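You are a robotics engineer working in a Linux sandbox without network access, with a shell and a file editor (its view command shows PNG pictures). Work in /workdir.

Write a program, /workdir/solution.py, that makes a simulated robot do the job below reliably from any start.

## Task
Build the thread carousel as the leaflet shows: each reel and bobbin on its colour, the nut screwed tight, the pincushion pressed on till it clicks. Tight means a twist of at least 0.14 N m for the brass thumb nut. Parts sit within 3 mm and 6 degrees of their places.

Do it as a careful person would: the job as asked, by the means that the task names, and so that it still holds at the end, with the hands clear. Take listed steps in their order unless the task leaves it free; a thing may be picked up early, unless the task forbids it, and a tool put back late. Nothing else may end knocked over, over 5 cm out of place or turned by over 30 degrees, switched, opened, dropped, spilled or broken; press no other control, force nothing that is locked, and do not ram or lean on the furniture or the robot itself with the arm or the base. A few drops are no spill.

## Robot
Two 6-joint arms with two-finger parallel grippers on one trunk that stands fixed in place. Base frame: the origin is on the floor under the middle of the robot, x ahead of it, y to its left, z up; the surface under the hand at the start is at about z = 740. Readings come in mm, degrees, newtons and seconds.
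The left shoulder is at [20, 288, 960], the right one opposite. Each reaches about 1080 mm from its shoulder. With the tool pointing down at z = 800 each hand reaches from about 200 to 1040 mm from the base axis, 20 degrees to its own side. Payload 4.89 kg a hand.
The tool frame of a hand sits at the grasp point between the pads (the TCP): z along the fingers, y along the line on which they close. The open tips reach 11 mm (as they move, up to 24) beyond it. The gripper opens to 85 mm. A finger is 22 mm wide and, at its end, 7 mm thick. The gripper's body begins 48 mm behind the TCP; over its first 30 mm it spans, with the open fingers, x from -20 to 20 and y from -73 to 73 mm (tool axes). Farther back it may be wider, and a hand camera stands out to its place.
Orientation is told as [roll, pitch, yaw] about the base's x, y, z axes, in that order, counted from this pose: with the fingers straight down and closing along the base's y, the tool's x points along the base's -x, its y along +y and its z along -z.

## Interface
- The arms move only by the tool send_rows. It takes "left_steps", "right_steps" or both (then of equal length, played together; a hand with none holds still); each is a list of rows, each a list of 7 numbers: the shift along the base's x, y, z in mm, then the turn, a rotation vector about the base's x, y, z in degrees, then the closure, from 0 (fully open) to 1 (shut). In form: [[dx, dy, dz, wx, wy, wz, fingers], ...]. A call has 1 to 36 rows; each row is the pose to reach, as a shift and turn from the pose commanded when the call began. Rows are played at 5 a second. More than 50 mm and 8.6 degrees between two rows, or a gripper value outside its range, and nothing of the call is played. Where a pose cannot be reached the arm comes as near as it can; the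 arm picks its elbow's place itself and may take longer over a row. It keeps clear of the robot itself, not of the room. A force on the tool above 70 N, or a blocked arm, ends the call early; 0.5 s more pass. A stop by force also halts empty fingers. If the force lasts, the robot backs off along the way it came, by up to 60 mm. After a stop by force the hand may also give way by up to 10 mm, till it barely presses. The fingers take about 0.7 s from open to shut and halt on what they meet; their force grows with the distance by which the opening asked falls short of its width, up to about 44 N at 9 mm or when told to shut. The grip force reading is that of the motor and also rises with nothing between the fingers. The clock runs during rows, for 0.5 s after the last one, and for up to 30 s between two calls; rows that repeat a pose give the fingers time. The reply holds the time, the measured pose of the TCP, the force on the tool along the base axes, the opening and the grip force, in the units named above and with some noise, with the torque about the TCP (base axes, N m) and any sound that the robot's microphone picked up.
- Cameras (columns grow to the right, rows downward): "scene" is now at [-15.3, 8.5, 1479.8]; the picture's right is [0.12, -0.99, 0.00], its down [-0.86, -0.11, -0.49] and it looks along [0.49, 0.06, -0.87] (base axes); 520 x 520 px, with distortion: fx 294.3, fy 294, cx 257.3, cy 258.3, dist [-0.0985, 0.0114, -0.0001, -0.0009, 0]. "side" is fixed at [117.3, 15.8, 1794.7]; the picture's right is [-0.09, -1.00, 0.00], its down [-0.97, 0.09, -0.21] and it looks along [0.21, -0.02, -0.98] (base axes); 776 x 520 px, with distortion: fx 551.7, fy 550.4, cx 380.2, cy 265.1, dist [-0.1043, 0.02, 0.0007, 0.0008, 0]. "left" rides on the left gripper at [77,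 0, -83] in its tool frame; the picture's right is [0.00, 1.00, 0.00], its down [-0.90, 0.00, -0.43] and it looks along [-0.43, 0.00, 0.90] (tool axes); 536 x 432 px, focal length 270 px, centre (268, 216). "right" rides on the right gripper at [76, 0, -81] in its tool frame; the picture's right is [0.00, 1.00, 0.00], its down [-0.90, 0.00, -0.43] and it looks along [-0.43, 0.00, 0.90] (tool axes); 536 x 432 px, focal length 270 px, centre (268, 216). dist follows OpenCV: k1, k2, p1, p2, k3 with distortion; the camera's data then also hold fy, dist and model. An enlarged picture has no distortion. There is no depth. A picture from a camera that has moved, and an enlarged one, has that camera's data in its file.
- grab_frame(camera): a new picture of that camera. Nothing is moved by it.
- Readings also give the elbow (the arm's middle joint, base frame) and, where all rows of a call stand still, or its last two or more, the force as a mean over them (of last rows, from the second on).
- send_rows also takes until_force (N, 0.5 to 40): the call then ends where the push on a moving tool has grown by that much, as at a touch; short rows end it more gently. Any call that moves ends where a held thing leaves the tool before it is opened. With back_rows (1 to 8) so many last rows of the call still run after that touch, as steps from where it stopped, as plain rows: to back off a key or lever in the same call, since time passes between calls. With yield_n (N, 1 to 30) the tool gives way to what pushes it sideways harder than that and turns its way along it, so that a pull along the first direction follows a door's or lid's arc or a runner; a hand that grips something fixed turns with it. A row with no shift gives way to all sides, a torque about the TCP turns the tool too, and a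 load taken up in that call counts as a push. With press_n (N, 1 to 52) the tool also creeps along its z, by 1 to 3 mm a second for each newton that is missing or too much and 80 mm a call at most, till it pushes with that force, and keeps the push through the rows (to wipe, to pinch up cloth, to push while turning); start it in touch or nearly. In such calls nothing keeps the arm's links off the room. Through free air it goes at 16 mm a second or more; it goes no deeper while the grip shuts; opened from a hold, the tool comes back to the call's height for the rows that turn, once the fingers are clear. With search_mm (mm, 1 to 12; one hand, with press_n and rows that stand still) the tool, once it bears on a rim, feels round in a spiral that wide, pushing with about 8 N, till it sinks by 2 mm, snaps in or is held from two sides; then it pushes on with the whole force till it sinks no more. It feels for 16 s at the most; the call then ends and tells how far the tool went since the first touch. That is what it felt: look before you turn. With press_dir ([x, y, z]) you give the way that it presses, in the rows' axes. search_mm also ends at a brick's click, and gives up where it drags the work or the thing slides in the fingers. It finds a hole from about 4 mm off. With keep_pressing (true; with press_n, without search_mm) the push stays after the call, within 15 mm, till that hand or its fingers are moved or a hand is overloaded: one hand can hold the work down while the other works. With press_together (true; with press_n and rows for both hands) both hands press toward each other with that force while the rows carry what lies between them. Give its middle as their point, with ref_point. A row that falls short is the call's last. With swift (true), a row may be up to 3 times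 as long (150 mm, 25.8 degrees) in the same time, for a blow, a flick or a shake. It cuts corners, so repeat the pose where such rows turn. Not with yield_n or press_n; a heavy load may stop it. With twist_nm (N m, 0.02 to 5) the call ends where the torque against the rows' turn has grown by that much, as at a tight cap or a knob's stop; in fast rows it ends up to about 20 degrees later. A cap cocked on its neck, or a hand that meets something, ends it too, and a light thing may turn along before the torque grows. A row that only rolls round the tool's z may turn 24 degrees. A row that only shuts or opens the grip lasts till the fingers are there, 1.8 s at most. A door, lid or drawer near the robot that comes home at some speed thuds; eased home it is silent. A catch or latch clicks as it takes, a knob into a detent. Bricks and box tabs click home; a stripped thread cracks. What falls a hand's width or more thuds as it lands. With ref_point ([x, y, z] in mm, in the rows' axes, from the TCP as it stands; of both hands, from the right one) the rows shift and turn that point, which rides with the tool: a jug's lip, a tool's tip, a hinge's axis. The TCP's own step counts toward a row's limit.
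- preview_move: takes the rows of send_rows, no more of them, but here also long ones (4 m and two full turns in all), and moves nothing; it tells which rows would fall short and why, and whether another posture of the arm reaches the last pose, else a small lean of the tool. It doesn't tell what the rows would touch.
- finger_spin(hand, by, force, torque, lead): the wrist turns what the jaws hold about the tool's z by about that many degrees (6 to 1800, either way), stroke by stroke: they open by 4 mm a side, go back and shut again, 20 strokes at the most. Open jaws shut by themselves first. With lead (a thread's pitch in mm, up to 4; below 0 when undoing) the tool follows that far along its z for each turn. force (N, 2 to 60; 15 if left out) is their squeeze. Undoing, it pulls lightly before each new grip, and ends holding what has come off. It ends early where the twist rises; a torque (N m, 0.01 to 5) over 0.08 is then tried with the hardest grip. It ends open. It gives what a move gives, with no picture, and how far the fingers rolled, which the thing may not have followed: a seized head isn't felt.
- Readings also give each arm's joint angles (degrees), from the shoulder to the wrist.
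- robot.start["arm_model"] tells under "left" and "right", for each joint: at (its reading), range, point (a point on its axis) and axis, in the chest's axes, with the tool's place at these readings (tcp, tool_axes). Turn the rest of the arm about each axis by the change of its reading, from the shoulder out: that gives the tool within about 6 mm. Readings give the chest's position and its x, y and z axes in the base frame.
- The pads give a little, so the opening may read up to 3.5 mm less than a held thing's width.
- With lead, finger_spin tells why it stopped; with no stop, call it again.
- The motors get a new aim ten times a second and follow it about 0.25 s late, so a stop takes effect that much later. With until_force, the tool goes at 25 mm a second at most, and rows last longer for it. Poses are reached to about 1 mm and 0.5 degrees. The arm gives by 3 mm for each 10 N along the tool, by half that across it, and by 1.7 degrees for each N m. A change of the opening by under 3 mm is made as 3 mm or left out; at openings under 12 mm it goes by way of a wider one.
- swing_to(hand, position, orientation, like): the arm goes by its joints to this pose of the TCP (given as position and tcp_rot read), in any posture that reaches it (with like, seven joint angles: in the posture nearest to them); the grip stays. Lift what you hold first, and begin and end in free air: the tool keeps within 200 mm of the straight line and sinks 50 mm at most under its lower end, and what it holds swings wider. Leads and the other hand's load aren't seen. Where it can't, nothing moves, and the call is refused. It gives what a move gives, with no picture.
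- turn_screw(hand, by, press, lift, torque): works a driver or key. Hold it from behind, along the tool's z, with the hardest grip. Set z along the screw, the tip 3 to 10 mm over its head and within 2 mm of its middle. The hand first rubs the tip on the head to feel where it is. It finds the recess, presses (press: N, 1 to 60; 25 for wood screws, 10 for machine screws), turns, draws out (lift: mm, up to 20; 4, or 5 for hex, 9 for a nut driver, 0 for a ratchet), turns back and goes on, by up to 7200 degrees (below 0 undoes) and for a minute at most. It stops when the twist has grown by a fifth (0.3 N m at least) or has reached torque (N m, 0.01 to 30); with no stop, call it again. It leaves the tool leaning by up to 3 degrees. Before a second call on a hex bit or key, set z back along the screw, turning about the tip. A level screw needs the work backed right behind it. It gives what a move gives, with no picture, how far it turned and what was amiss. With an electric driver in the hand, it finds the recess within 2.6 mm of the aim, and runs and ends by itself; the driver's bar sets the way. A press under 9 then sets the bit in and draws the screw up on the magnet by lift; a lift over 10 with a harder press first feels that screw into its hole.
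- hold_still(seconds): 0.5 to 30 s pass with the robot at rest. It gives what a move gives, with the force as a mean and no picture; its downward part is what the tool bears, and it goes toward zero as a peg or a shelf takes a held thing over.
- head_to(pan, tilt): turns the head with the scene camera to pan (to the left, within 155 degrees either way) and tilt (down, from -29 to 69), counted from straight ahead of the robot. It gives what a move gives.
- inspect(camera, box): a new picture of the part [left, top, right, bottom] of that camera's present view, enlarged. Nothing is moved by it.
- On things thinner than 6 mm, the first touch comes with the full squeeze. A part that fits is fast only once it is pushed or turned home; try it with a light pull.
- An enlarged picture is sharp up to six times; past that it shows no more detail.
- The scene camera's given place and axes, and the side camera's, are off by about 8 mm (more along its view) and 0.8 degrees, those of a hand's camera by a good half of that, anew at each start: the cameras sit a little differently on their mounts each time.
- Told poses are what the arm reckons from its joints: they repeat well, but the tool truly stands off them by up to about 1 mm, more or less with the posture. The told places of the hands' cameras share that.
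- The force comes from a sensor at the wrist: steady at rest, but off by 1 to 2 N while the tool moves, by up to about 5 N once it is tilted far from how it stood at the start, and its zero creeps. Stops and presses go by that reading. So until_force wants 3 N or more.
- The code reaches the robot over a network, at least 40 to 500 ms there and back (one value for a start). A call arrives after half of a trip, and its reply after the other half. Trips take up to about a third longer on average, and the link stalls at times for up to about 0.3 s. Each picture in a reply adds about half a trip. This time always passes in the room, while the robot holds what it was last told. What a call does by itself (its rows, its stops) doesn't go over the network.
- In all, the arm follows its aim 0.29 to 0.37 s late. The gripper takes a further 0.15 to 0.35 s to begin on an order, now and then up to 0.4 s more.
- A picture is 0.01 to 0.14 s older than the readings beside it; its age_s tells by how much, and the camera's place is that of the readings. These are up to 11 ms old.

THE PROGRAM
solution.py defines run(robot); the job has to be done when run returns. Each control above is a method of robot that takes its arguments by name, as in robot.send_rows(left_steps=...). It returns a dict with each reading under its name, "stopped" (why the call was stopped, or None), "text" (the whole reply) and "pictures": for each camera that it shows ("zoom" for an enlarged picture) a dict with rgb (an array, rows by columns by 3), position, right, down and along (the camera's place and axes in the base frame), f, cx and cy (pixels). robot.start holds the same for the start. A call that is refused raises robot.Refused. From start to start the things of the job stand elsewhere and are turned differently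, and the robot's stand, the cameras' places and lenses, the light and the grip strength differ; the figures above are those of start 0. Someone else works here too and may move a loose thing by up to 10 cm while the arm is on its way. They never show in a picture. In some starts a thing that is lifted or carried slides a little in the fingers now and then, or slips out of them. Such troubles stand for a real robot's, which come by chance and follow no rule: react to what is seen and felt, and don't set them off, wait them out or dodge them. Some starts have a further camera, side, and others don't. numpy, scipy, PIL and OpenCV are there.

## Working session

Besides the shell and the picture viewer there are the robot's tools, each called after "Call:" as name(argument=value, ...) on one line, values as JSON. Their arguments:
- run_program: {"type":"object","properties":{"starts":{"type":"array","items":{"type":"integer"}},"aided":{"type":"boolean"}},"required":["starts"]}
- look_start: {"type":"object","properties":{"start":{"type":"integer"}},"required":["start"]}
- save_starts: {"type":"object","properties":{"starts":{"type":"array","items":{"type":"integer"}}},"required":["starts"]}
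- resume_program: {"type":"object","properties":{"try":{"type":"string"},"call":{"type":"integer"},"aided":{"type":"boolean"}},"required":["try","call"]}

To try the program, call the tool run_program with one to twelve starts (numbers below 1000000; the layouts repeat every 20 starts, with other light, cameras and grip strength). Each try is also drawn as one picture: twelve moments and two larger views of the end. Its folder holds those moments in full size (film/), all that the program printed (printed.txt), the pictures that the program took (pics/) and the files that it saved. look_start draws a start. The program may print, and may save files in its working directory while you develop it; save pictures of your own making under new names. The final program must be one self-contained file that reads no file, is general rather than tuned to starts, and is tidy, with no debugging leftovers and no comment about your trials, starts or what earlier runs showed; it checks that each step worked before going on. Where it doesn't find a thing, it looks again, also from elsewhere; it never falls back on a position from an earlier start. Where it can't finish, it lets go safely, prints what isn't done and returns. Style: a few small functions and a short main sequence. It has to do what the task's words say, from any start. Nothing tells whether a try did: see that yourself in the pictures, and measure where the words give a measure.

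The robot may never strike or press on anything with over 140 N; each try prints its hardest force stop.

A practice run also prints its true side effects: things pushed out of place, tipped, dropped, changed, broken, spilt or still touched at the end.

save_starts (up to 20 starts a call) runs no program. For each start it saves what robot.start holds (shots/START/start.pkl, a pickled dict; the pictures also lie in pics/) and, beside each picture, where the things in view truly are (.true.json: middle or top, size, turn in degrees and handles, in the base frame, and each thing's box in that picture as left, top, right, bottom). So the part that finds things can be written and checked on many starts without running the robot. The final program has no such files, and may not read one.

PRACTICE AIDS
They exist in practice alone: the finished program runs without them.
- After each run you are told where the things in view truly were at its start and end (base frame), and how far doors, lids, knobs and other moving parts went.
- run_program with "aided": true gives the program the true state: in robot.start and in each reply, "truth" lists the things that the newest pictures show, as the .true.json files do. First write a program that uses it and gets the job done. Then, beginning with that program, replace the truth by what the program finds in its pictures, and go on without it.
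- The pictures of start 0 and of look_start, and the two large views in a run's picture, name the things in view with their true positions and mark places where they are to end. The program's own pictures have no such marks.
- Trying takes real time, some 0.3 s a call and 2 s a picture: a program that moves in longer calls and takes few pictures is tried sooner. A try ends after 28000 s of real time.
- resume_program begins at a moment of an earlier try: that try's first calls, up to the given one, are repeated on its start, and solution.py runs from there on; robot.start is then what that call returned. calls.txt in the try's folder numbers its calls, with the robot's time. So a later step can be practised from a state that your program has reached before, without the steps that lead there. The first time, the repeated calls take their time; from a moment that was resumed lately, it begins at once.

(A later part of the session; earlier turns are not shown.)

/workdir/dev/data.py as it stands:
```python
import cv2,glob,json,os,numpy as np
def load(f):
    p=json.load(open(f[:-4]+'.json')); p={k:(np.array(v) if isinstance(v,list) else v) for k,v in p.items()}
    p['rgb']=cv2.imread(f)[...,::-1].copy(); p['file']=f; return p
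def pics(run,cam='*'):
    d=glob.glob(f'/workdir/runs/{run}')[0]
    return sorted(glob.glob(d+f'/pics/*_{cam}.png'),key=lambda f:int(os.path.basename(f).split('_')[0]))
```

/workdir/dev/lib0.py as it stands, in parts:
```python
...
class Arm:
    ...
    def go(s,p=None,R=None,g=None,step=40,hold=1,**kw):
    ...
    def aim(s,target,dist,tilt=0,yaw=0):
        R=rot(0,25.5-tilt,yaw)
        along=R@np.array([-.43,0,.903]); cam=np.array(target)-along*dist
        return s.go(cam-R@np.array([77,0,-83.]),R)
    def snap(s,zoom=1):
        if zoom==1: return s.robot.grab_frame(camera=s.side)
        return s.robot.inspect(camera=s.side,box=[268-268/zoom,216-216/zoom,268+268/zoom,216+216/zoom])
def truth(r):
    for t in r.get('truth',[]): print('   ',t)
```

View /tmp/a.png

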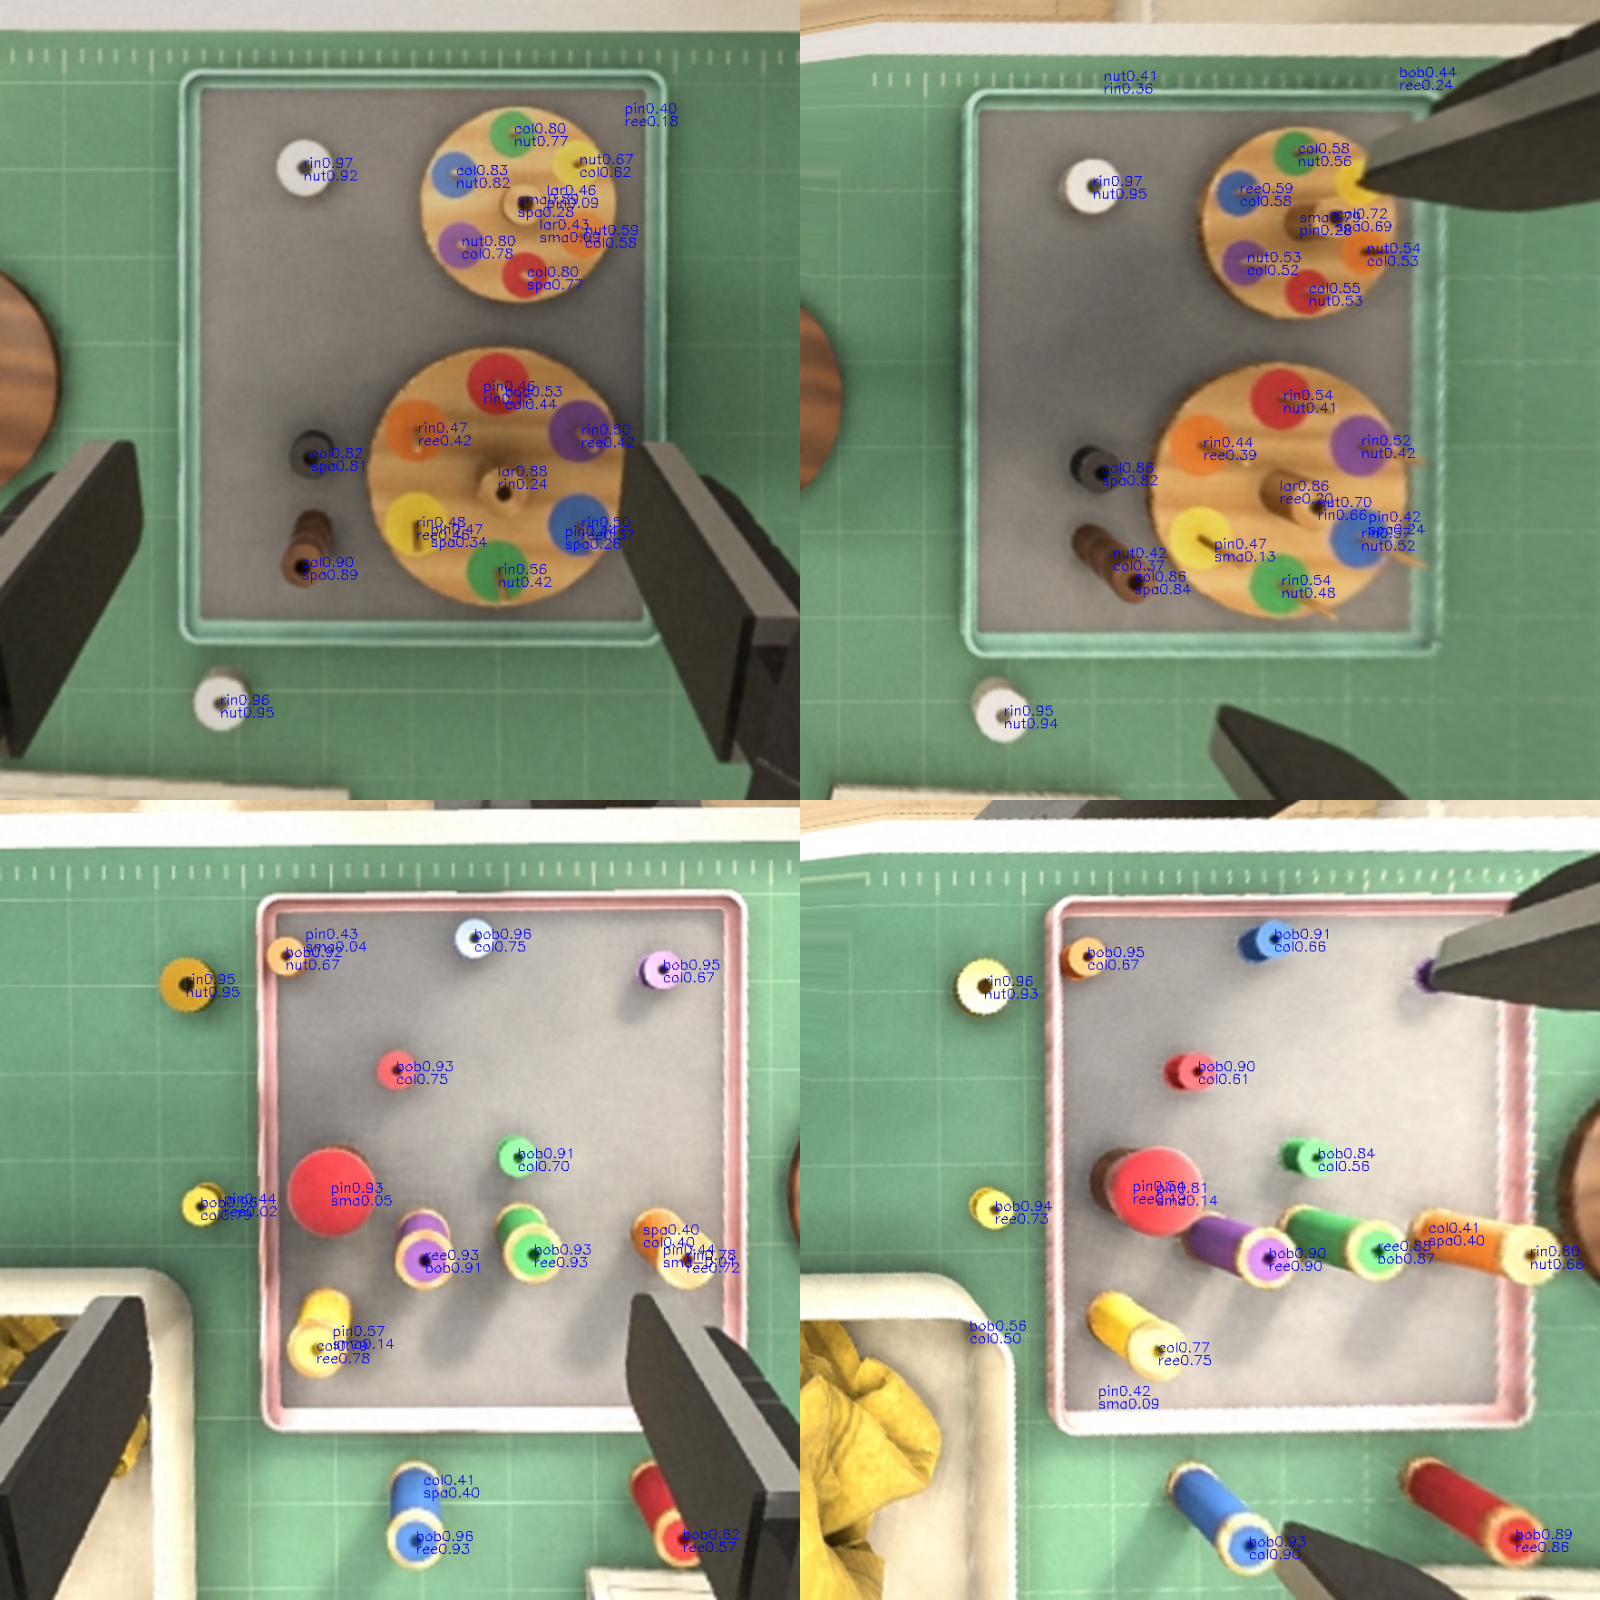

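```bash
cd /workdir/dev; cat > vis.py <<'E'
import numpy as np, cv2
from collections import namedtuple
from scipy.optimize import least_squares
from scipy.spatial.transform import Rotation as Rot
from scipy.ndimage import maximum_filter
TABLE=740
Kind=namedtuple('Kind','radius height rings')
KINDS={'ring':Kind(15,10,(15,4.45)),'collar':Kind(12,12,(12,4.45)),'spacer':Kind(11,40,(11,4.45)),
 'nut':Kind(14,14,(13.6,4)),'reel':Kind(14.5,38,(14.5,10.7,3)),'bobbin':Kind(10,12,(10,2.9)),
 'pincushion':Kind(23,30,(23,)),'large':Kind(12,36,(12,4.45)),'small':Kind(11,26,(11,4.45)),
 'lpatch':Kind(17,8,(17,)),'spatch':Kind(12.7,7,(12.7,))}
class View:
    def __init__(s,pic,fix=np.zeros(6)):
        s.pic=pic; s.rgb=pic['rgb'].astype(np.float32); s.f=pic['f']; s.c=np.array([pic['cx'],pic['cy']])-0.5
        s.told=Rot.from_matrix(np.array([s.pic[k] for k in('right','down','along')]).T).as_matrix()
        s.mend(fix)
    def mend(s,fix):
        s.pos=s.pic['position']+s.told@fix[:3]; s.A=s.told@Rot.from_rotvec(fix[3:],degrees=True).as_matrix()
        return s
    def project(s,P):
        q=(P-s.pos)@s.A
        return q[...,:2]/np.maximum(q[...,2:],1e-3)*s.f+s.c
    def sample(s,P):
        uv=s.project(P).astype(np.float32)
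        return cv2.remap(s.rgb,uv[...,0],uv[...,1],cv2.INTER_LINEAR,borderMode=cv2.BORDER_REPLICATE)
    def ray(s,uv):
        d=np.append((uv-s.c)/s.f,1); return s.A@d/np.linalg.norm(d)
    def at(s,uv,z):
        d=s.ray(uv); return s.pos+d*(z-s.pos[2])/d[2]
def grid(c,half,res):
    t=np.arange(-round(half/res),round(half/res)+1)*res
    X,Y=np.meshgrid(t,t,indexing='ij'); return np.stack([X,Y,0*X],-1)+c
def edges(img,floor=2.):
    img=cv2.GaussianBlur(16*np.sqrt(img+8),(0,0),.6)
    gx=cv2.Sobel(img,-1,0,1)/8; gy=cv2.Sobel(img,-1,1,0)/8
    e=(gx*gx+gy*gy).sum(-1)
    n=cv2.dilate(e,np.ones((3,3)))+floor**2
    return (gx*gx-gy*gy).sum(-1)/n,(2*gx*gy).sum(-1)/n
def ring_kernel(radii):
    n=int(max(radii))+3; X,Y=np.mgrid[-n:n+1,-n:n+1]; d=np.hypot(X,Y); a=2*np.arctan2(Y,X)
    w=sum((lambda k:k/k.sum())(np.exp(-((d-r)/.5)**2/2)) for r in radii)/len(radii)
    return (w*np.cos(a)).astype('f4'),(w*np.sin(a)).astype('f4')
def vertex(a,b,c): return (a-c)/(2*(a+c-2*b)-1e-9)
def sightings(view,c,half,res,kinds,least=.4):
    G=grid(c,half,res); e0,e1=edges(view.sample(G)); out=[]
    for k in kinds:
        K=KINDS[k]; sc=(view.pos[2]-c[2])/(view.pos[2]-TABLE-4-K.height)
        k0,k1=ring_kernel([r*sc/res for r in K.rings])
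        S=cv2.filter2D(e0,-1,k0)+cv2.filter2D(e1,-1,k1)
        for i,j in np.argwhere(((S==maximum_filter(S,int(16/res)))&(S>least))[1:-1,1:-1])+1:
            out.append((k,S[i,j],view.project(G[i,j]+res*np.array([vertex(*S[i-1:i+2,j]),vertex(*S[i,j-1:j+2]),0]))))
    return out
def triangulate(obs):
    M=[np.eye(3)-np.outer(v.ray(uv),v.ray(uv)) for v,uv in obs]
    return np.linalg.solve(sum(M),sum(m@v.pos for m,(v,uv) in zip(M,obs)))
def tracks(views,seen,tol,least):
    out=[]
    for k in KINDS:
        rows=[(s,n,uv,v.at(uv,TABLE+4+KINDS[k].height)) for n,(v,S) in enumerate(zip(views,seen)) for kk,s,uv in S if kk==k and s>least]
        rows.sort(key=lambda r:-r[0])
        while rows:
            near=[r for r in rows if np.linalg.norm(r[3]-rows[0][3])<tol]
            rows=[r for r in rows if np.linalg.norm(r[3]-rows[0][3])>=tol]
            best={r[1]:r for r in near[::-1]}
            out.append((k,[r[0] for r in best.values()],[(views[n],r[2]) for n,r in best.items()]))
    return out
def calibrate(views,seen):
    T=[o for k,s,o in tracks(views,seen,16,.55) if len(o)>=3]
    def misfit(fix):
        for v in views: v.mend(fix)
        return np.concatenate([(v.project(P)-uv)/.3 for o in T for P in [triangulate(o)] for v,uv in o]+[fix/[4,4,4,.5,.5,.5]])
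    r=least_squares(misfit,np.zeros(6),loss='soft_l1',diff_step=None)
    r=least_squares(misfit,r.x,loss='cauchy')
    e=misfit(r.x)
    return r.x,len(T),np.median(abs(e))*.3
E
cat > t2.py <<'E'
from data import *; from vis import *; from mont import mont
import pickle,time
np.set_printoptions(precision=2,suppress=True,linewidth=200)
for r in ('004_start0','004_start5','004_start10','004_start17'):
  T=pickle.load(open(f'../runs/{r}/truth.pkl','rb'))
  th=list({(t['name'],tuple(t['centre'])):t for x in T for t in x}.values())
  F=np.array([t for t in th if 'foot' in t['name']][0]['centre'])
  for side,dy in (('left',260),('right',-290)):
    t0=time.time()
    V=[View(load(f)) for f in pics(r,side)[1:]]; c=np.array([F[0],F[1]+dy,755])
    seen=[sightings(v,c,230,1,KINDS) for v in V]; t1=time.time()
    fix,n,e=calibrate(V,seen)
    E=[]
    for k,s,o in tracks(V,seen,8,.45):
        if len(o)<2: continue
        P=triangulate(o)
        for t in th:
            if k in t['name'] and np.linalg.norm(P[:2]-t['centre'][:2])<5: E.append(P-[*t['centre'][:2],t['foot_top_z'][1]])
        if r=='004_start0' and sum(s)>1.6 and k in('nut','pincushion','lpatch','spatch'): print('    ',k,P,np.array(s))
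    print(r,side,fix,n,round(e,2),len(E),np.mean(E,0),np.std(E,0),round(t1-t0,1),round(time.time()-t1,1))
    pickle.dump(fix,open(f'/tmp/fix_{r}_{side}.pkl','wb'))
E
python3 t2.py
```

```text
     nut [384.01 231.73 753.59] [0.57 0.57 0.59 0.61]
     nut [263.12 224.76 753.24] [0.57 0.58 0.59]
     lpatch [425.58 423.13 750.92] [0.75 0.76 0.8  0.8 ]
     lpatch [477.78 423.17 751.16] [0.74 0.77 0.79 0.8 ]
     lpatch [399.05 377.85 751.11] [0.74 0.75 0.78 0.78]
     lpatch [503.87 377.9  751.35] [0.71 0.73 0.74 0.76]
     lpatch [425.31 332.56 751.26] [0.49 0.55 0.71 0.73]
     lpatch [384.25 229.76 751.67] [0.49 0.53 0.53 0.7 ]
     spatch [313.76 411.58 750.91] [0.68 0.77 0.78 0.79]
     spatch [274.7  411.61 750.85] [0.72 0.75 0.77 0.78]
     spatch [333.32 377.75 750.98] [0.73 0.75 0.76 0.77]
     spatch [255.12 377.74 750.65] [0.71 0.73 0.74 0.74]
     spatch [275.12 343.95 750.77] [0.54 0.62 0.68 0.69]
     spatch [314.26 343.38 751.76] [0.47 0.58 0.67 0.68]
     spatch [574.02 279.91 748.59] [0.55 0.57 0.59]
004_start0 left [-1.34 -4.02 -5.7   0.44 -0.09 -0.3 ] 19 0.05 5 [-0.21 -0.22 -1.31] [0.75 0.21 1.73] 2.1 0.3
     nut [484.07 -73.87 759.86] [0.5  0.62 0.67 0.72]
     pincushion [ 389.26 -268.79  775.76] [0.47 0.63 0.64 0.67]
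     lpatch [485.49 -72.34 753.71] [0.47 0.53 0.6 ]
     spatch [ 411.79 -344.13  751.47] [0.45 0.48 0.53 0.6 ]
004_start0 right [ -1.69   2.82 -12.8   -0.07  -0.5   -0.19] 13 0.08 9 [ 0.38 -2.33  1.67] [0.43 0.38 0.33] 2.1 0.4
004_start5 left [ -1.    -1.56 -12.71   0.25   0.33  -0.25] 14 0.04 5 [ 1.16  1.63 -2.56] [0.3  0.26 3.34] 2.2 0.3
004_start5 right [ 1.84  6.47  8.57 -0.22 -0.08  0.18] 12 0.06 9 [-0.79  1.07  0.74] [0.21 0.19 0.37] 2.1 0.3
004_start10 left [ 5.91  0.07 -2.12  0.03  0.22  0.02] 16 0.04 6 [-1.61  0.7  -2.43] [0.97 0.33 2.5 ] 2.1 0.3
004_start10 right [-3.14 -2.12  4.16  0.48 -0.13  0.03] 11 0.04 9 [ 0.72 -1.41  1.34] [0.33 0.3  0.26] 2.1 0.3
004_start17 left [ 4.38  6.34  2.86 -0.27 -0.19  0.01] 19 0.03 6 [-0.51 -0.5  -1.73] [0.6  0.37 3.83] 2.1 0.4
004_start17 right [ 2.43 -2.93 -0.03 -0.74 -0.44  0.1 ] 12 0.03 9 [0.93 0.36 0.94] [0.25 0.32 0.18] 2.1 0.2
```

```bash
cd /workdir/dev; cat > t3.py <<'E'
from data import *; from vis import *; from mont import mont
import pickle
R0=np.diag([-1.,1,-1])
def rot(roll=0,pitch=0,yaw=0): return Rot.from_euler('xyz',[roll,pitch,yaw],degrees=True).as_matrix()@R0
ims=[]
for n in (0,5,10,17):
  r=f'004_start{n}'; s=pickle.load(open(f'../shots/{n}/start.pkl','rb'))
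  for side in ('left','right'):
    fix=pickle.load(open(f'/tmp/fix_{r}_{side}.pkl','rb'))
    R=rot(*s[side+'_tcp_rot']); p=np.array(s[side+'_position'])
    pic=dict(s['pictures'][side]); pic['rgb']=load(pics(r,side)[3])['rgb']
    v=View(pic,fix); print(n,side,(R.T@(pic['position']-p)).round(1),(R.T@(v.pos-p)).round(1),(R.T@v.A[:,2]).round(3),(R.T@v.A[:,0]).round(3))
    col=[]
    for y in (-42.6,42.6):
        Z,X=np.meshgrid(np.arange(20,-35,-.15),np.arange(-18,18,.15),indexing='ij')
        im=v.sample(np.stack([X,X*0+y,Z],-1)@R.T+p)
        im=(255*(im/255)**.6).astype('u1')[...,::-1].copy()
        cv2.rectangle(im,(int(7/.15),int(9/.15)),(int(29/.15),int(46.5/.15)),(0,0,255),1)
        col.append(im)
    ims.append(np.vstack(col))
cv2.imwrite('/tmp/a.png',np.hstack(ims))
E
python3 t3.py
```

```text
0 left [ 78.1   1.  -83.1] [ 84.1  -0.3 -86.5] [-0.424 -0.002  0.906] [0.003 1.    0.004]
0 right [ 75.5  -1.1 -81.9] [ 78.5  -2.8 -94.6] [-0.432 -0.008  0.902] [-0.002  1.     0.008]
5 left [ 75.1   0.4 -81.8] [ 82.   -0.6 -92.6] [-0.427  0.007  0.904] [ 0.006  1.    -0.005]
5 right [ 78.6   0.3 -83.7] [ 69.1   2.1 -78.8] [-0.434 -0.001  0.901] [-0.004  1.    -0.001]
10 left [ 77.5   0.8 -83.1] [ 78.4   6.7 -85. ] [-0.43   0.004  0.903] [ 0.002  1.    -0.004]
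10 right [ 76.8  -1.4 -84.3] [ 76.9  -4.5 -79.7] [-0.423 -0.002  0.906] [-0.001  1.     0.001]
17 left [ 77.8  -0.9 -82.9] [ 70.9   3.5 -83.1] [-0.435 -0.003  0.9  ] [-0.001  1.     0.003]
17 right [ 76.    0.3 -83.7] [ 78.7   2.7 -82.5] [-0.442 -0.008  0.897] [-0.005  1.     0.006]
```

View /tmp/a.png

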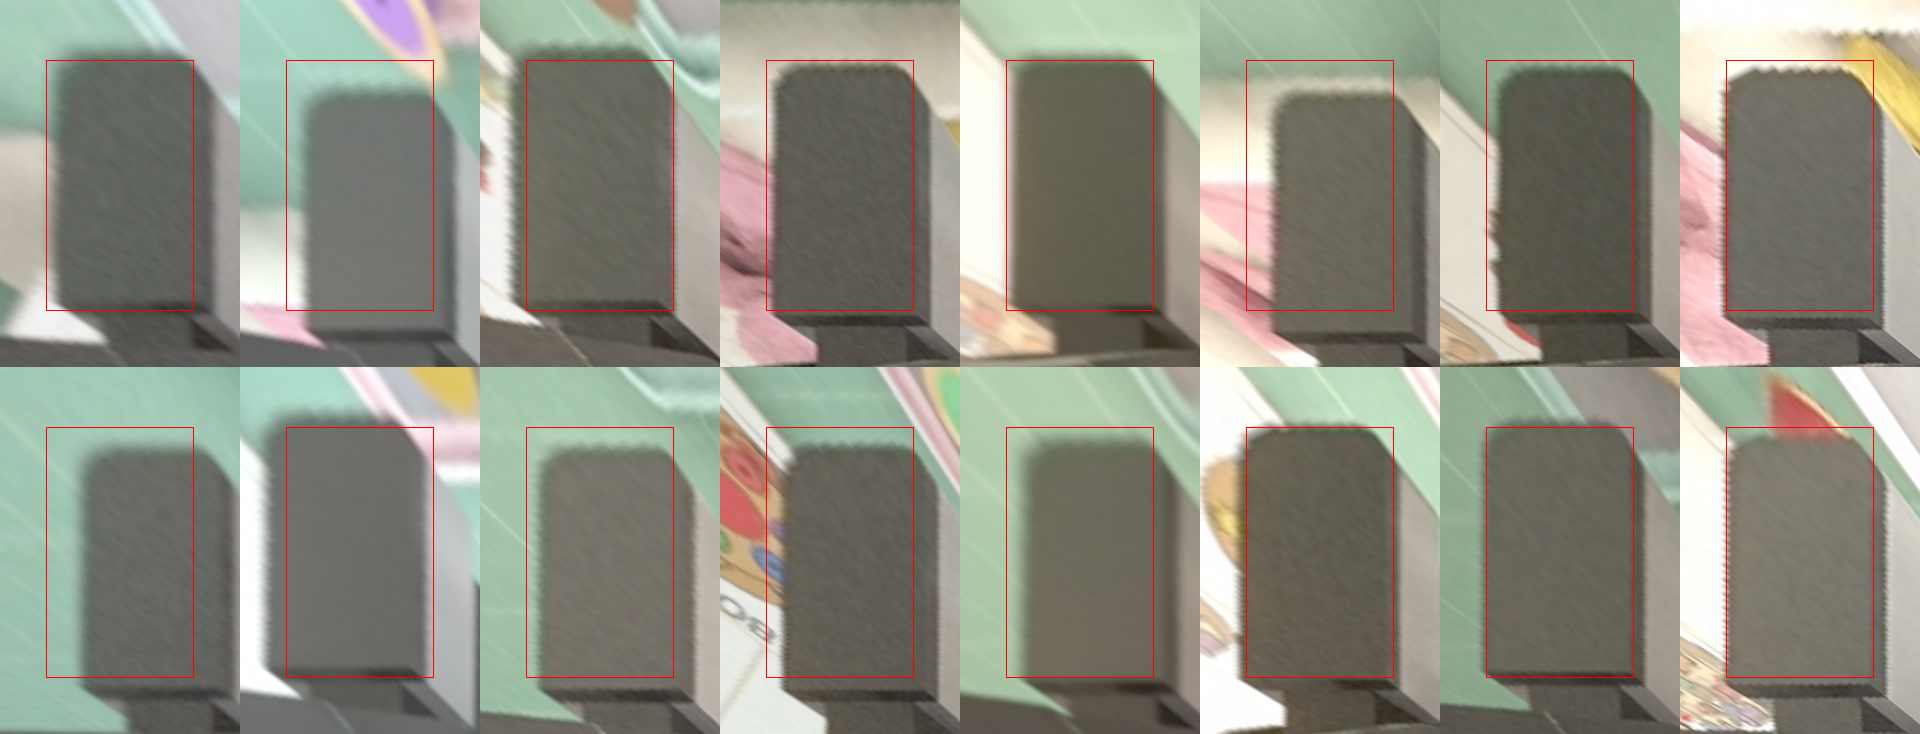

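```bash
cd /workdir/dev; cat >> vis.py <<'E'
PAD=dict(x=-11.,z=11.,y=42.6)
def pad_marks(views,p,R):
    """views[0] was taken at tool pose p,R"""
    v=views[0]; marks=[]; t=np.arange(-8,8.01,.2)
    grey=np.mean([np.sqrt(w.rgb.mean(-1)+8) for w in views],0).astype('f4')
    for y in (-PAD['y'],PAD['y']):
        for mid,out,along in (([PAD['x'],y,-7],[-1,0,0],[0,0,11]),([0,y,PAD['z']],[0,0,1],[4,0,0])):
            Q=np.array(mid)+t[:,None,None]*np.array(out)+np.linspace(-1,1,21)[:,None]*np.array(along)
            uv=v.project(Q@R.T+p).astype('f4')
            prof=cv2.remap(grey,uv[...,0],uv[...,1],1).mean(1)**2
            g=np.convolve(np.gradient(prof),np.hanning(9),'same'); i=np.argmax(g[2:-2])+2
            marks.append((v.project(R@(mid+(t[i]+.2*vertex(*g[i-1:i+2]))*np.array(out))+p),np.array(mid),np.array(out)))
    return marks
def calibrate(views,seen,p,R):
    T=[o for k,s,o in tracks(views,seen,18,.55) if len(o)>=3]
    def misfit(fix,marks):
        for v in views: v.mend(fix)
        e=[(v.project(P)-uv)/.3 for o in T for P in [triangulate(o)] for v,uv in o]+[fix/[5,5,5,.5,.5,.5]]
        for uv,mid,out in marks:
            o,d=R.T@(views[0].pos-p),R.T@views[0].ray(uv)
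            e.append([(o+d*(mid[1]-o[1])/d[1]-mid)@out/.2])
        return np.concatenate(e)
    fix,marks=np.zeros(6),[]
    for _ in range(3):
        fix=least_squares(misfit,fix,loss='soft_l1',args=(marks,),f_scale=1).x
        e=misfit(fix,marks); marks=pad_marks(views,p,R)
    return fix,len(T),np.median(abs(e))*.3,e[-4:]*.2
R0=np.diag([-1.,1,-1])
def rot(roll=0,pitch=0,yaw=0): return Rot.from_euler('xyz',[roll,pitch,yaw],degrees=True).as_matrix()@R0
E
cat > t2.py <<'E'
from data import *; from vis import *; from mont import mont
import pickle,time
np.set_printoptions(precision=2,suppress=True,linewidth=200)
for n0 in (0,5,10,17):
  r=f'004_start{n0}'; s0=pickle.load(open(f'../shots/{n0}/start.pkl','rb'))
  T=pickle.load(open(f'../runs/{r}/truth.pkl','rb'))
  th=list({(t['name'],tuple(t['centre'])):t for x in T for t in x}.values())
  F=np.array([t for t in th if 'foot' in t['name']][0]['centre'])
  for side,dy in (('left',260),('right',-290)):
    V=[View(load(f)) for f in pics(r,side)[1:]]; c=np.array([F[0],F[1]+dy,755])
    v0=View(s0['pictures'][side]); Rs=rot(*s0[side+'_tcp_rot']); ps=np.array(s0[side+'_position'])
    R=V[0].told@v0.told.T@Rs; p=V[0].pos-R@Rs.T@(v0.pos-ps)
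    seen=[sightings(v,c,230,1,KINDS) for v in V]
    fix,n,e,m=calibrate(V,seen,p,R)
    E=[]
    for k,s,o in tracks(V,seen,8,.45):
        if len(o)<2: continue
        P=triangulate(o)
        for t in th:
            if k in t['name'] and np.linalg.norm(P-[*t['centre'][:2],t['foot_top_z'][1]])<5: E.append(P-[*t['centre'][:2],t['foot_top_z'][1]])
    print(r,side,fix,n,round(e,2),m,len(E),np.mean(E,0),np.std(E,0))
    pickle.dump(fix,open(f'/tmp/fix_{r}_{side}.pkl','wb'))
E
python3 t2.py
```

```text
004_start0 left [-2.79 -1.54 -4.37  0.78  0.14 -0.2 ] 19 0.12 [-0.89  0.01 -0.33 -0.09] 4 [ 0.03  0.39 -1.67] [0.16 0.1  0.48]
004_start0 right [  0.33   1.68 -12.37  -0.19  -0.81  -0.24] 14 0.09 [ 0.06 -0.06  0.1   0.02] 9 [ 0.27 -2.21  1.05] [0.39 0.35 0.6 ]
004_start5 left [ -2.61  -2.3  -12.55   0.15   0.58  -0.27] 15 0.06 [-0.06  0.15  0.14 -0.21] 4 [ 1.22  1.51 -1.14] [0.29 0.06 0.16]
004_start5 right [ 1.17  7.25 10.17 -0.05  0.03  0.14] 20 0.09 [-0.34  0.01 -0.06 -0.26] 9 [-0.79  0.85  0.41] [0.27 0.22 0.35]
004_start10 left [ 5.21  1.22 -1.69  0.2   0.33 -0.01] 16 0.07 [-0.13  0.04 -0.02 -0.07] 4 [-0.77  0.76 -0.64] [0.32 0.22 0.22]
004_start10 right [-1.28 -2.09  6.02  0.51 -0.42  0.07] 13 0.12 [-0.03 -0.19 -0.04  0.01] 9 [ 0.93 -1.42  1.01] [0.29 0.35 0.24]
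004_start17 left [ 5.12  6.79  2.95 -0.22 -0.31 -0.02] 19 0.04 [-0.09  0.   -0.03  0.01] 5 [-0.64 -0.43  0.25] [0.53 0.38 0.3 ]
004_start17 right [ 2.41 -4.1   0.76 -0.9  -0.44  0.14] 13 0.06 [ 0.17 -0.22 -0.03  0.02] 9 [0.87 0.34 0.49] [0.27 0.24 0.2 ]
```

```bash
cd /workdir/dev; cat >> vis.py <<'E'
def basis(lean): return Rot.from_rotvec([*lean,0],degrees=True).as_matrix()
def rim_points(view,c,B,r,band,n=90):
    a=np.linspace(0,2*np.pi,n,endpoint=False); U=np.stack([np.cos(a),np.sin(a),0*a],-1)@B.T
    px=np.linalg.norm(c-view.pos)/view.f; step=px/2
    t=np.arange(-np.ceil(band/step)-4,np.ceil(band/step)+5)*step
    T=np.cross(B[:,2],U)
    img=np.mean([view.sample(c+(r+t)[None,:,None]*U[:,None]+k*px*T[:,None]) for k in (-1.5,-.5,.5,1.5)],0)
    from scipy.ndimage import gaussian_filter1d
    g=np.linalg.norm(gaussian_filter1d(img,2,axis=1,order=1),axis=-1)/np.sqrt(img.mean((1,2))+30)[:,None]
    i=np.argmax((g*(1-.5*(t/t[-1])**2))[:,4:-4],1)+4; k=np.arange(n)
    d=t[i]+step*np.clip(vertex(g[k,i-1],g[k,i],g[k,i+1]),-1,1)
    return c+(r+d)[:,None]*U, g[k,i]
def measure(view,c,r,band):
    c=np.array(c,float)
    for b in (band,band/2,band/4):
        P,w=rim_points(view,c,np.eye(3),r,b)
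        s=least_squares(lambda x:np.hypot(*(P[:,:2]-x[:2]).T)-x[2],[*c[:2],r],loss='cauchy',f_scale=.08)
        c[:2]=s.x[:2]; r=s.x[2]
    return c,r,np.median(abs(s.fun))
E
cat > t4.py <<'E'
from data import *; from vis import *; from mont import mont
import pickle
np.set_printoptions(precision=2,suppress=True,linewidth=200)
fx={s:pickle.load(open(f'/tmp/fix_004_start0_{s}.pkl','rb')) for s in('left','right')}
def V(n,side): return View(load(glob.glob(f'../runs/003_start0/pics/{n:03d}_*.png')[0]),fx[side])
def m(name,v,uv,z,rs,band=2):
    out=[]
    for r in rs:
        c,rr,e=measure(v,v.at(np.array(uv,float),z),r,band); out.append((v,v.project(c))); print(name,z,c,round(rr,2),round(e,3))
    return out[0]
def tri(name,*o):
    P=triangulate(o); print('==',name,P,[ (v.project(P)-uv).round(1) for v,uv in o]); return P
a=m('ring',V(13,'left'),(316,170),753.5,(15,4.45)); b=m('ring',V(16,'left'),(324,164),753.5,(15,4.45)); tri('ring',a,b)
a=m('ring',V(5,'left'),(85,135),753.5,(15,))
a=m('hub',V(6,'left'),(273,231),779.5,(12,4.45)); b=m('hub',V(8,'left'),(272,241),779.5,(12,4.45)); tri('hub',a,b)
a=m('patch',V(6,'left'),(273,97),751.5,(17,)); b=m('patch',V(8,'left'),(272,100),751.5,(17,)); tri('patch',a,b)
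m('disc',V(6,'left'),(273,231),751.5,(71.5,))
for uv in((273,97),(387,164),(387,297),(272,363),(157,295),(157,162)): m('p',V(6,'left'),uv,751.5,(17,))
tri('pegtip',(V(6,'left'),np.array([274,79.])),(V(8,'left'),np.array([272,140.])))
m('shub',V(11,'left'),(274,235),769.5,(11,4.45)); m('sdisc',V(11,'left'),(274,235),750.5,(53.5,))
for uv in((274,110),(381,172),(380,296),(273,358),(165,296),(166,171)): m('sp',V(11,'left'),uv,750.5,(12.7,))
m('spacer',V(13,'left'),(238,402),783.5,(4.45,))
a=m('nut',V(30,'right'),(302,250),760,(14,4)); b=m('nut',V(38,'right'),(305,234),760,(14,4)); tri('nut',a,b)
m('reel',V(38,'right'),(187,70),784,(14.5,10.7,3),1.5)
m('bob',V(35,'right'),(117,202),758,(10,2.9)); m('bob',V(35,'right'),(447,250),758,(10,2.9))
m('tip',V(24,'left'),(287,256),911.5,(3.1,4),.5)
a=m('foot',V(23,'left'),(271,221),755,(72,),4); b=m('foot',V(19,'left'),(269,90),755,(72,),4); tri('foot',a,b)
tri('base',(V(23,'left'),np.array([271,221.])),(V(19,'left'),np.array([269,106.])))
v=V(21,'left')
for row in (207,345): 
    d=v.ray(np.array([273.,row])); t=np.linalg.lstsq(d[:2,None],np.array([396,100.4])-v.pos[:2],rcond=None)[0]; print('spindle row',row,v.pos+d*t)
a=m('pin',V(28,'right'),(187,203),776,(23,),3);b=m('pin',V(33,'right'),(251,210),776,(23,),3); tri('pin',a,b)
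c=[cv2.resize(cv2.imread(glob.glob(f'../runs/003_start0/pics/{n:03d}_*.png')[0])[y:y+h,x:x+w],None,fx=k,fy=k,interpolation=2) for n,x,y,w,h,k in((21,220,180,110,190,4),(8,110,190,110,190,4),(33,140,60,220,190*2,2))]
cv2.imwrite('/tmp/a.png',np.hstack([np.pad(i,((0,760-len(i)),(0,0),(0,0))) for i in c]))
E
python3 t4.py
```

```text
ring 753.5 [384.06 231.6  753.5 ] 15.06 0.017
ring 753.5 [384.   231.67 753.5 ] 4.41 0.034
ring 753.5 [384.98 231.62 753.5 ] 15.11 0.026
ring 753.5 [385.74 231.69 753.5 ] 4.48 0.015
== ring [384.13 231.55 754.46] [array([ 0., -0.]), array([-0., -0.])]
ring 753.5 [384.14 232.51 753.5 ] 15.01 0.074
hub 779.5 [451.32 377.02 779.5 ] 11.72 0.042
hub 779.5 [451.31 376.92 779.5 ] 4.09 0.014
hub 779.5 [445.03 376.98 779.5 ] 12.39 0.055
hub 779.5 [445.79 377.03 779.5 ] 4.07 0.025
== hub [451.44 377.09 772.28] [array([0., 0.]), array([-0., -0.])]
patch 751.5 [399.05 377.11 751.5 ] 17.43 0.019
patch 751.5 [400.36 377.13 751.5 ] 17.46 0.026
== patch [399.46 377.1  753.26] [array([ 0., -0.]), array([-0., -0.])]
disc 751.5 [451.15 377.03 751.5 ] 71.65 0.117
p 751.5 [399.05 377.11 751.5 ] 17.43 0.019
p 751.5 [425.27 422.34 751.5 ] 17.47 0.023
p 751.5 [477.49 422.26 751.5 ] 17.41 0.02
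p 751.5 [503.5 377.  751.5] 17.35 0.019
p 751.5 [477.36 331.84 751.5 ] 17.55 0.036
p 751.5 [425.18 331.88 751.5 ] 17.48 0.037
== pegtip [399.58 377.01 780.38] [array([-0.4,  0. ]), array([0.4, 0. ])]
shub 769.5 [295.11 377.3  769.5 ] 10.25 0.02
shub 769.5 [295.17 377.27 769.5 ] 4.36 0.015
sdisc 750.5 [295.02 377.3  750.5 ] 54.15 0.042
sp 750.5 [255.69 377.35 750.5 ] 13.01 0.014
sp 750.5 [275.4  411.44 750.5 ] 13.05 0.019
sp 750.5 [314.77 411.41 750.5 ] 12.99 0.017
sp 750.5 [334.39 377.29 750.5 ] 12.96 0.017
sp 750.5 [314.74 343.23 750.5 ] 13.1 0.036
sp 750.5 [275.4  343.28 750.5 ] 13.05 0.038
spacer 783.5 [432.28 214.49 783.5 ] 4.45 0.011
nut 760 [483.93 -72.09 760.  ] 14.75 0.189
nut 760 [484.03 -72.19 760.  ] 4.13 0.02
nut 760 [483.98 -72.57 760.  ] 14.67 0.149
nut 760 [484.27 -72.53 760.  ] 4.14 0.019
== nut [483.93 -72.33 760.06] [array([-0.7, -0. ]), array([0.8, 0. ])]
reel 784 [408.96 -99.88 784.  ] 14.84 0.044
reel 784 [409.46 -99.91 784.  ] 10.87 0.018
reel 784 [409.51 -99.93 784.  ] 3.23 0.012
bob 758 [ 312.18 -165.62  758.  ] 10.24 0.019
bob 758 [ 312.2  -165.64  758.  ] 2.94 0.01
bob 758 [322.06 -95.2  758.  ] 10.2 0.014
bob 758 [322.06 -95.17 758.  ] 2.92 0.006
tip 911.5 [394.4   99.51 911.5 ] 3.06 0.013
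tip 911.5 [394.38  99.53 911.5 ] 3.98 0.021
foot 755 [394.75 100.36 755.  ] 70.42 0.105
foot 755 [388.89 111.44 755.  ] 71.23 1.141
== foot [395.17 100.49 736.97] [array([0.2, 0. ]), array([-0.2, -0. ])]
== base [396.46  99.8  755.51] [array([-0.6, -0. ]), array([0.7, 0. ])]
spindle row 207 [394.78  99.68 883.34]
spindle row 345 [394.64  99.6  912.21]
pin 776 [ 390.79 -268.25  776.  ] 22.13 0.2
pin 776 [ 389.2  -267.86  776.  ] 23.2 0.308
== pin [ 390.66 -268.28  774.75] [array([ 0.4, -0.1]), array([-1.4,  0.6])]
```

View /tmp/a.png

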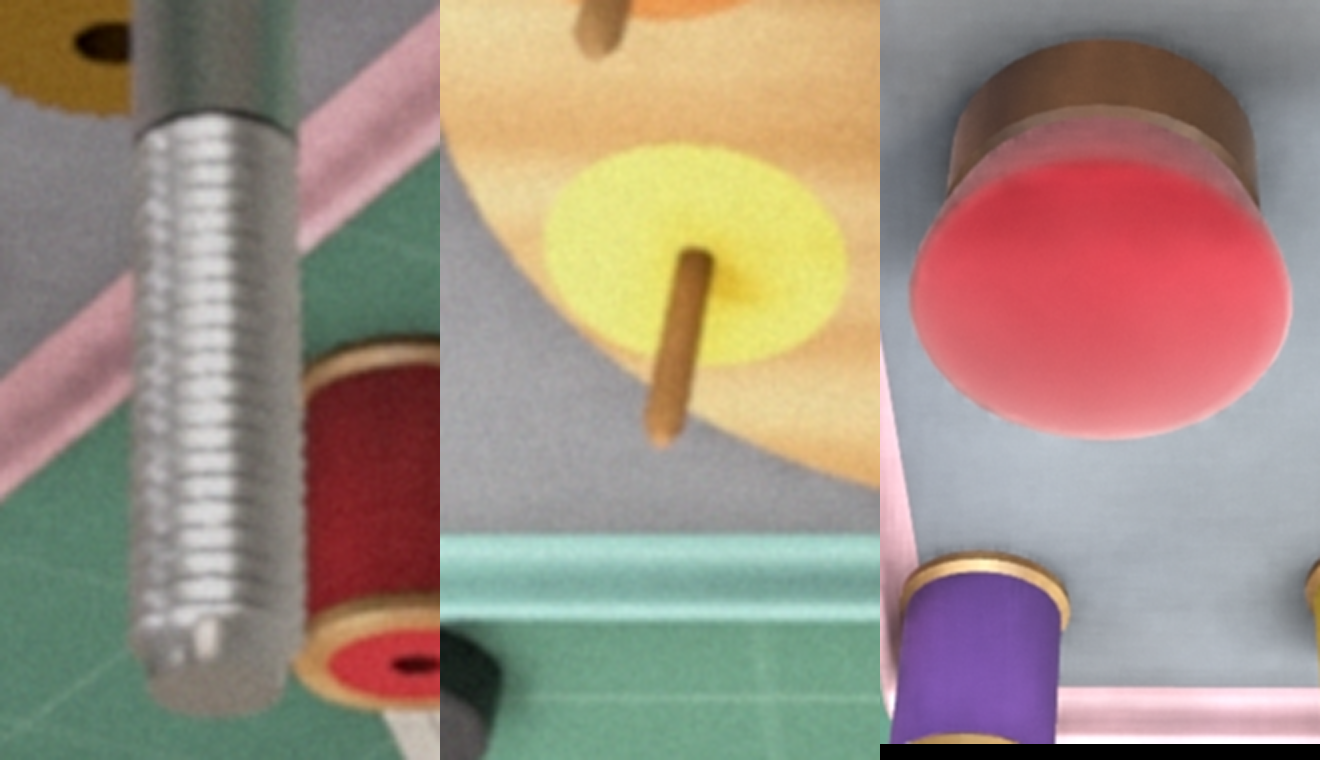

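```bash
cd /workdir/dev; cat > e3.py <<'E'
def run(robot):
    log=open('log.txt','w')
    def P(*a): print(*a,file=log,flush=True)
    L,Rr=Arm(robot,'left'),Arm(robot,'right')
    def st(a,t=''):
        r=a.r; s=a.side; P(t,r['time'],r[s+'_position'],r[s+'_tcp_rot'],'F',r[s+'_contact_force'],'w',r[s+'_grip_width'],r[s+'_grip_force'],r['stopped'],[l for l in r['text'].split('\n') if ':' not in l or 'sound' in l or 'hear' in l])
    L.go([450,450,1100]); Rr.go([400,-200,950],rot())
    for g in (.2,.4,.5,.6,.7,.8,.9,1,.6):
        Rr.go(g=g,hold=4); st(Rr,g)
    # small steps
    for d in (.3,.3,-.5,1,-.2):
        Rr.go(Rr.p+[d,d,d]); st(Rr,d)
    # rim probe with closed fingers
    Rr.go([280,-200,800],rot(),g=1); st(Rr)
    Rr.go([280,-200,760],step=1.5,until_force=3); st(Rr,'floor')
    Rr.go([280,-200,800]); st(Rr)
    Rr.go([340,-44,800],rot(0,0,90)); st(Rr)
    Rr.go([340,-44,765],step=1.5,until_force=3); st(Rr,'rim')
    Rr.go([340,-44,860],g=.5); st(Rr)
    # reel
    Rr.go([409,-99,830],rot(0,0,45),g=.52); st(Rr); Rr.snap()
    Rr.go([409,-99,787],step=5,until_force=5); st(Rr)
    Rr.go(g=.75,hold=0); st(Rr,'grip')
    robot.inspect(camera='right',box=[200,200,336,340])
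    Rr.go([409,-99,870]); st(Rr)
    robot.inspect(camera='right',box=[200,200,336,340])
    Rr.go([409,-99,965],rot()); Rr.go([396+77,100,965]); st(Rr); Rr.snap()
    robot.inspect(camera='right',box=[223,50,313,122])
    Rr.go([396+77+30,150,965]); robot.inspect(camera='right',box=[110,0,230,96])
    Rr.go([396,100,985]); robot.inspect(camera='right',box=[200,190,336,340])
    Rr.go([409,-99,965]); Rr.go([409,-99,800]); Rr.go([409,-99,782],step=1.5,until_force=3); st(Rr,'down')
    Rr.go(g=.52,hold=0); st(Rr); Rr.go([409,-99,900]); 
    # pincushion
    Rr.go([390,-268,830],rot(0,0,90),g=.3); Rr.snap(3); Rr.go([390,-268,772],step=5,until_force=5); st(Rr)
    Rr.go(g=.6,hold=0); st(Rr,'grip'); Rr.go([390,-268,900]); robot.inspect(camera='right',box=[180,190,356,350])
    Rr.go([390,-200,960],rot(0,60,-90)); L.go([390,250,1100]); L.aim([390,-200,960],250,100,-90); L.snap(3)
    L.go([450,450,1100],rot())
    Rr.go([390,-268,900],rot(0,0,90)); Rr.go([390,-268,780]); Rr.go([390,-268,765],step=1.5,until_force=3); st(Rr,'down'); Rr.go(g=.3,hold=0); Rr.go([390,-268,950])
    P(robot.preview_move(right_steps=[[700,0,0,0,0,0,0]])['text']); P(robot.preview_move(right_steps=[[10,0,0,0,0,0,0]]))
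E
cat lib0.py e3.py > ../solution.py
```

```text
(no output)
```

Call:
run_program(starts=[0], aided=true)

```text
start 0: the program ran to its end; ended at 116 s after 60 calls; force stops 0; side effects: none; picture: runs/005_start0/film.png
truly, at the start (base frame, mm): carousel foot middle [396.0, 100.0, 826.0], turned -10.0 degrees; white bearing ring middle [264.0, 225.0, 750.0], turned 79.0 degrees; large turntable middle [451.0, 377.0, 763.0], turned -90.0 degrees; long brown spacer middle [432.0, 215.0, 765.0], turned 116.0 degrees; white bearing ring middle [384.0, 232.0, 750.0], turned -40.0 degrees; small turntable middle [295.0, 377.0, 758.0], turned -90.0 degrees; black collar middle [573.0, 280.0, 746.0], turned -118.0 degrees; red cotton reel middle [570.0, -150.0, 759.0], turned 39.0 degrees; red plastic bobbin middle [312.0, -165.0, 751.0], turned -10.0 degrees; orange cotton reel middle [409.0, -99.0, 764.0], turned -2.0 degrees; orange plastic bobbin middle [306.0, -345.0, 746.0], turned 6.0 degrees; yellow cotton reel middle [486.0, -219.0, 764.0], turned -90.0 degrees; yellow plastic bobbin middle [256.0, -80.0, 751.0], turned -11.0 degrees; green cotton reel middle [422.0, -153.0, 764.0], turned -90.0 degrees; green plastic bobbin middle [249.0, -257.0, 751.0], turned 56.0 degrees; blue cotton reel middle [486.0, -153.0, 764.0], turned -90.0 degrees
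truly, at the end (base frame, mm): carousel foot middle [396.0, 100.0, 826.0], turned -10.0 degrees; white bearing ring middle [264.0, 225.0, 750.0], turned 79.0 degrees; large turntable middle [451.0, 377.0, 763.0], turned -90.0 degrees; long brown spacer middle [432.0, 215.0, 765.0], turned 116.0 degrees; white bearing ring middle [384.0, 232.0, 750.0], turned -40.0 degrees; small turntable middle [295.0, 377.0, 758.0], turned -90.0 degrees; black collar middle [573.0, 280.0, 746.0], turned -118.0 degrees; red cotton reel middle [570.0, -150.0, 759.0], turned 39.0 degrees; red plastic bobbin middle [312.0, -165.0, 751.0], turned -10.0 degrees; orange cotton reel middle [410.0, -98.0, 764.0], turned -46.0 degrees; orange plastic bobbin middle [306.0, -345.0, 746.0], turned 6.0 degrees; yellow cotton reel middle [486.0, -219.0, 764.0], turned -90.0 degrees; yellow plastic bobbin middle [256.0, -80.0, 751.0], turned -11.0 degrees; green cotton reel middle [422.0, -153.0, 764.0], turned -90.0 degrees; green plastic bobbin middle [249.0, -257.0, 751.0], turned 56.0 degrees; blue cotton reel middle [486.0, -153.0, 764.0], turned -90.0 degrees
stopped stopped in row 24 (right hand): the force on the tool changed by as much as was asked; the commanded pose now lies on the row's line, as far along as the tool got
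stopped stopped in row 18 (right hand): the force on the tool changed by as much as was asked; the commanded pose now lies on the row's line, as far along as the tool got
stopped stopped in row 11 (right hand): the force on the tool changed by as much as was asked; the commanded pose now lies on the row's line, as far along as the tool got
stopped stopped in row 7 (right hand): the force on the tool changed by as much as was asked; the commanded pose now lies on the row's line, as far along as the tool got
```

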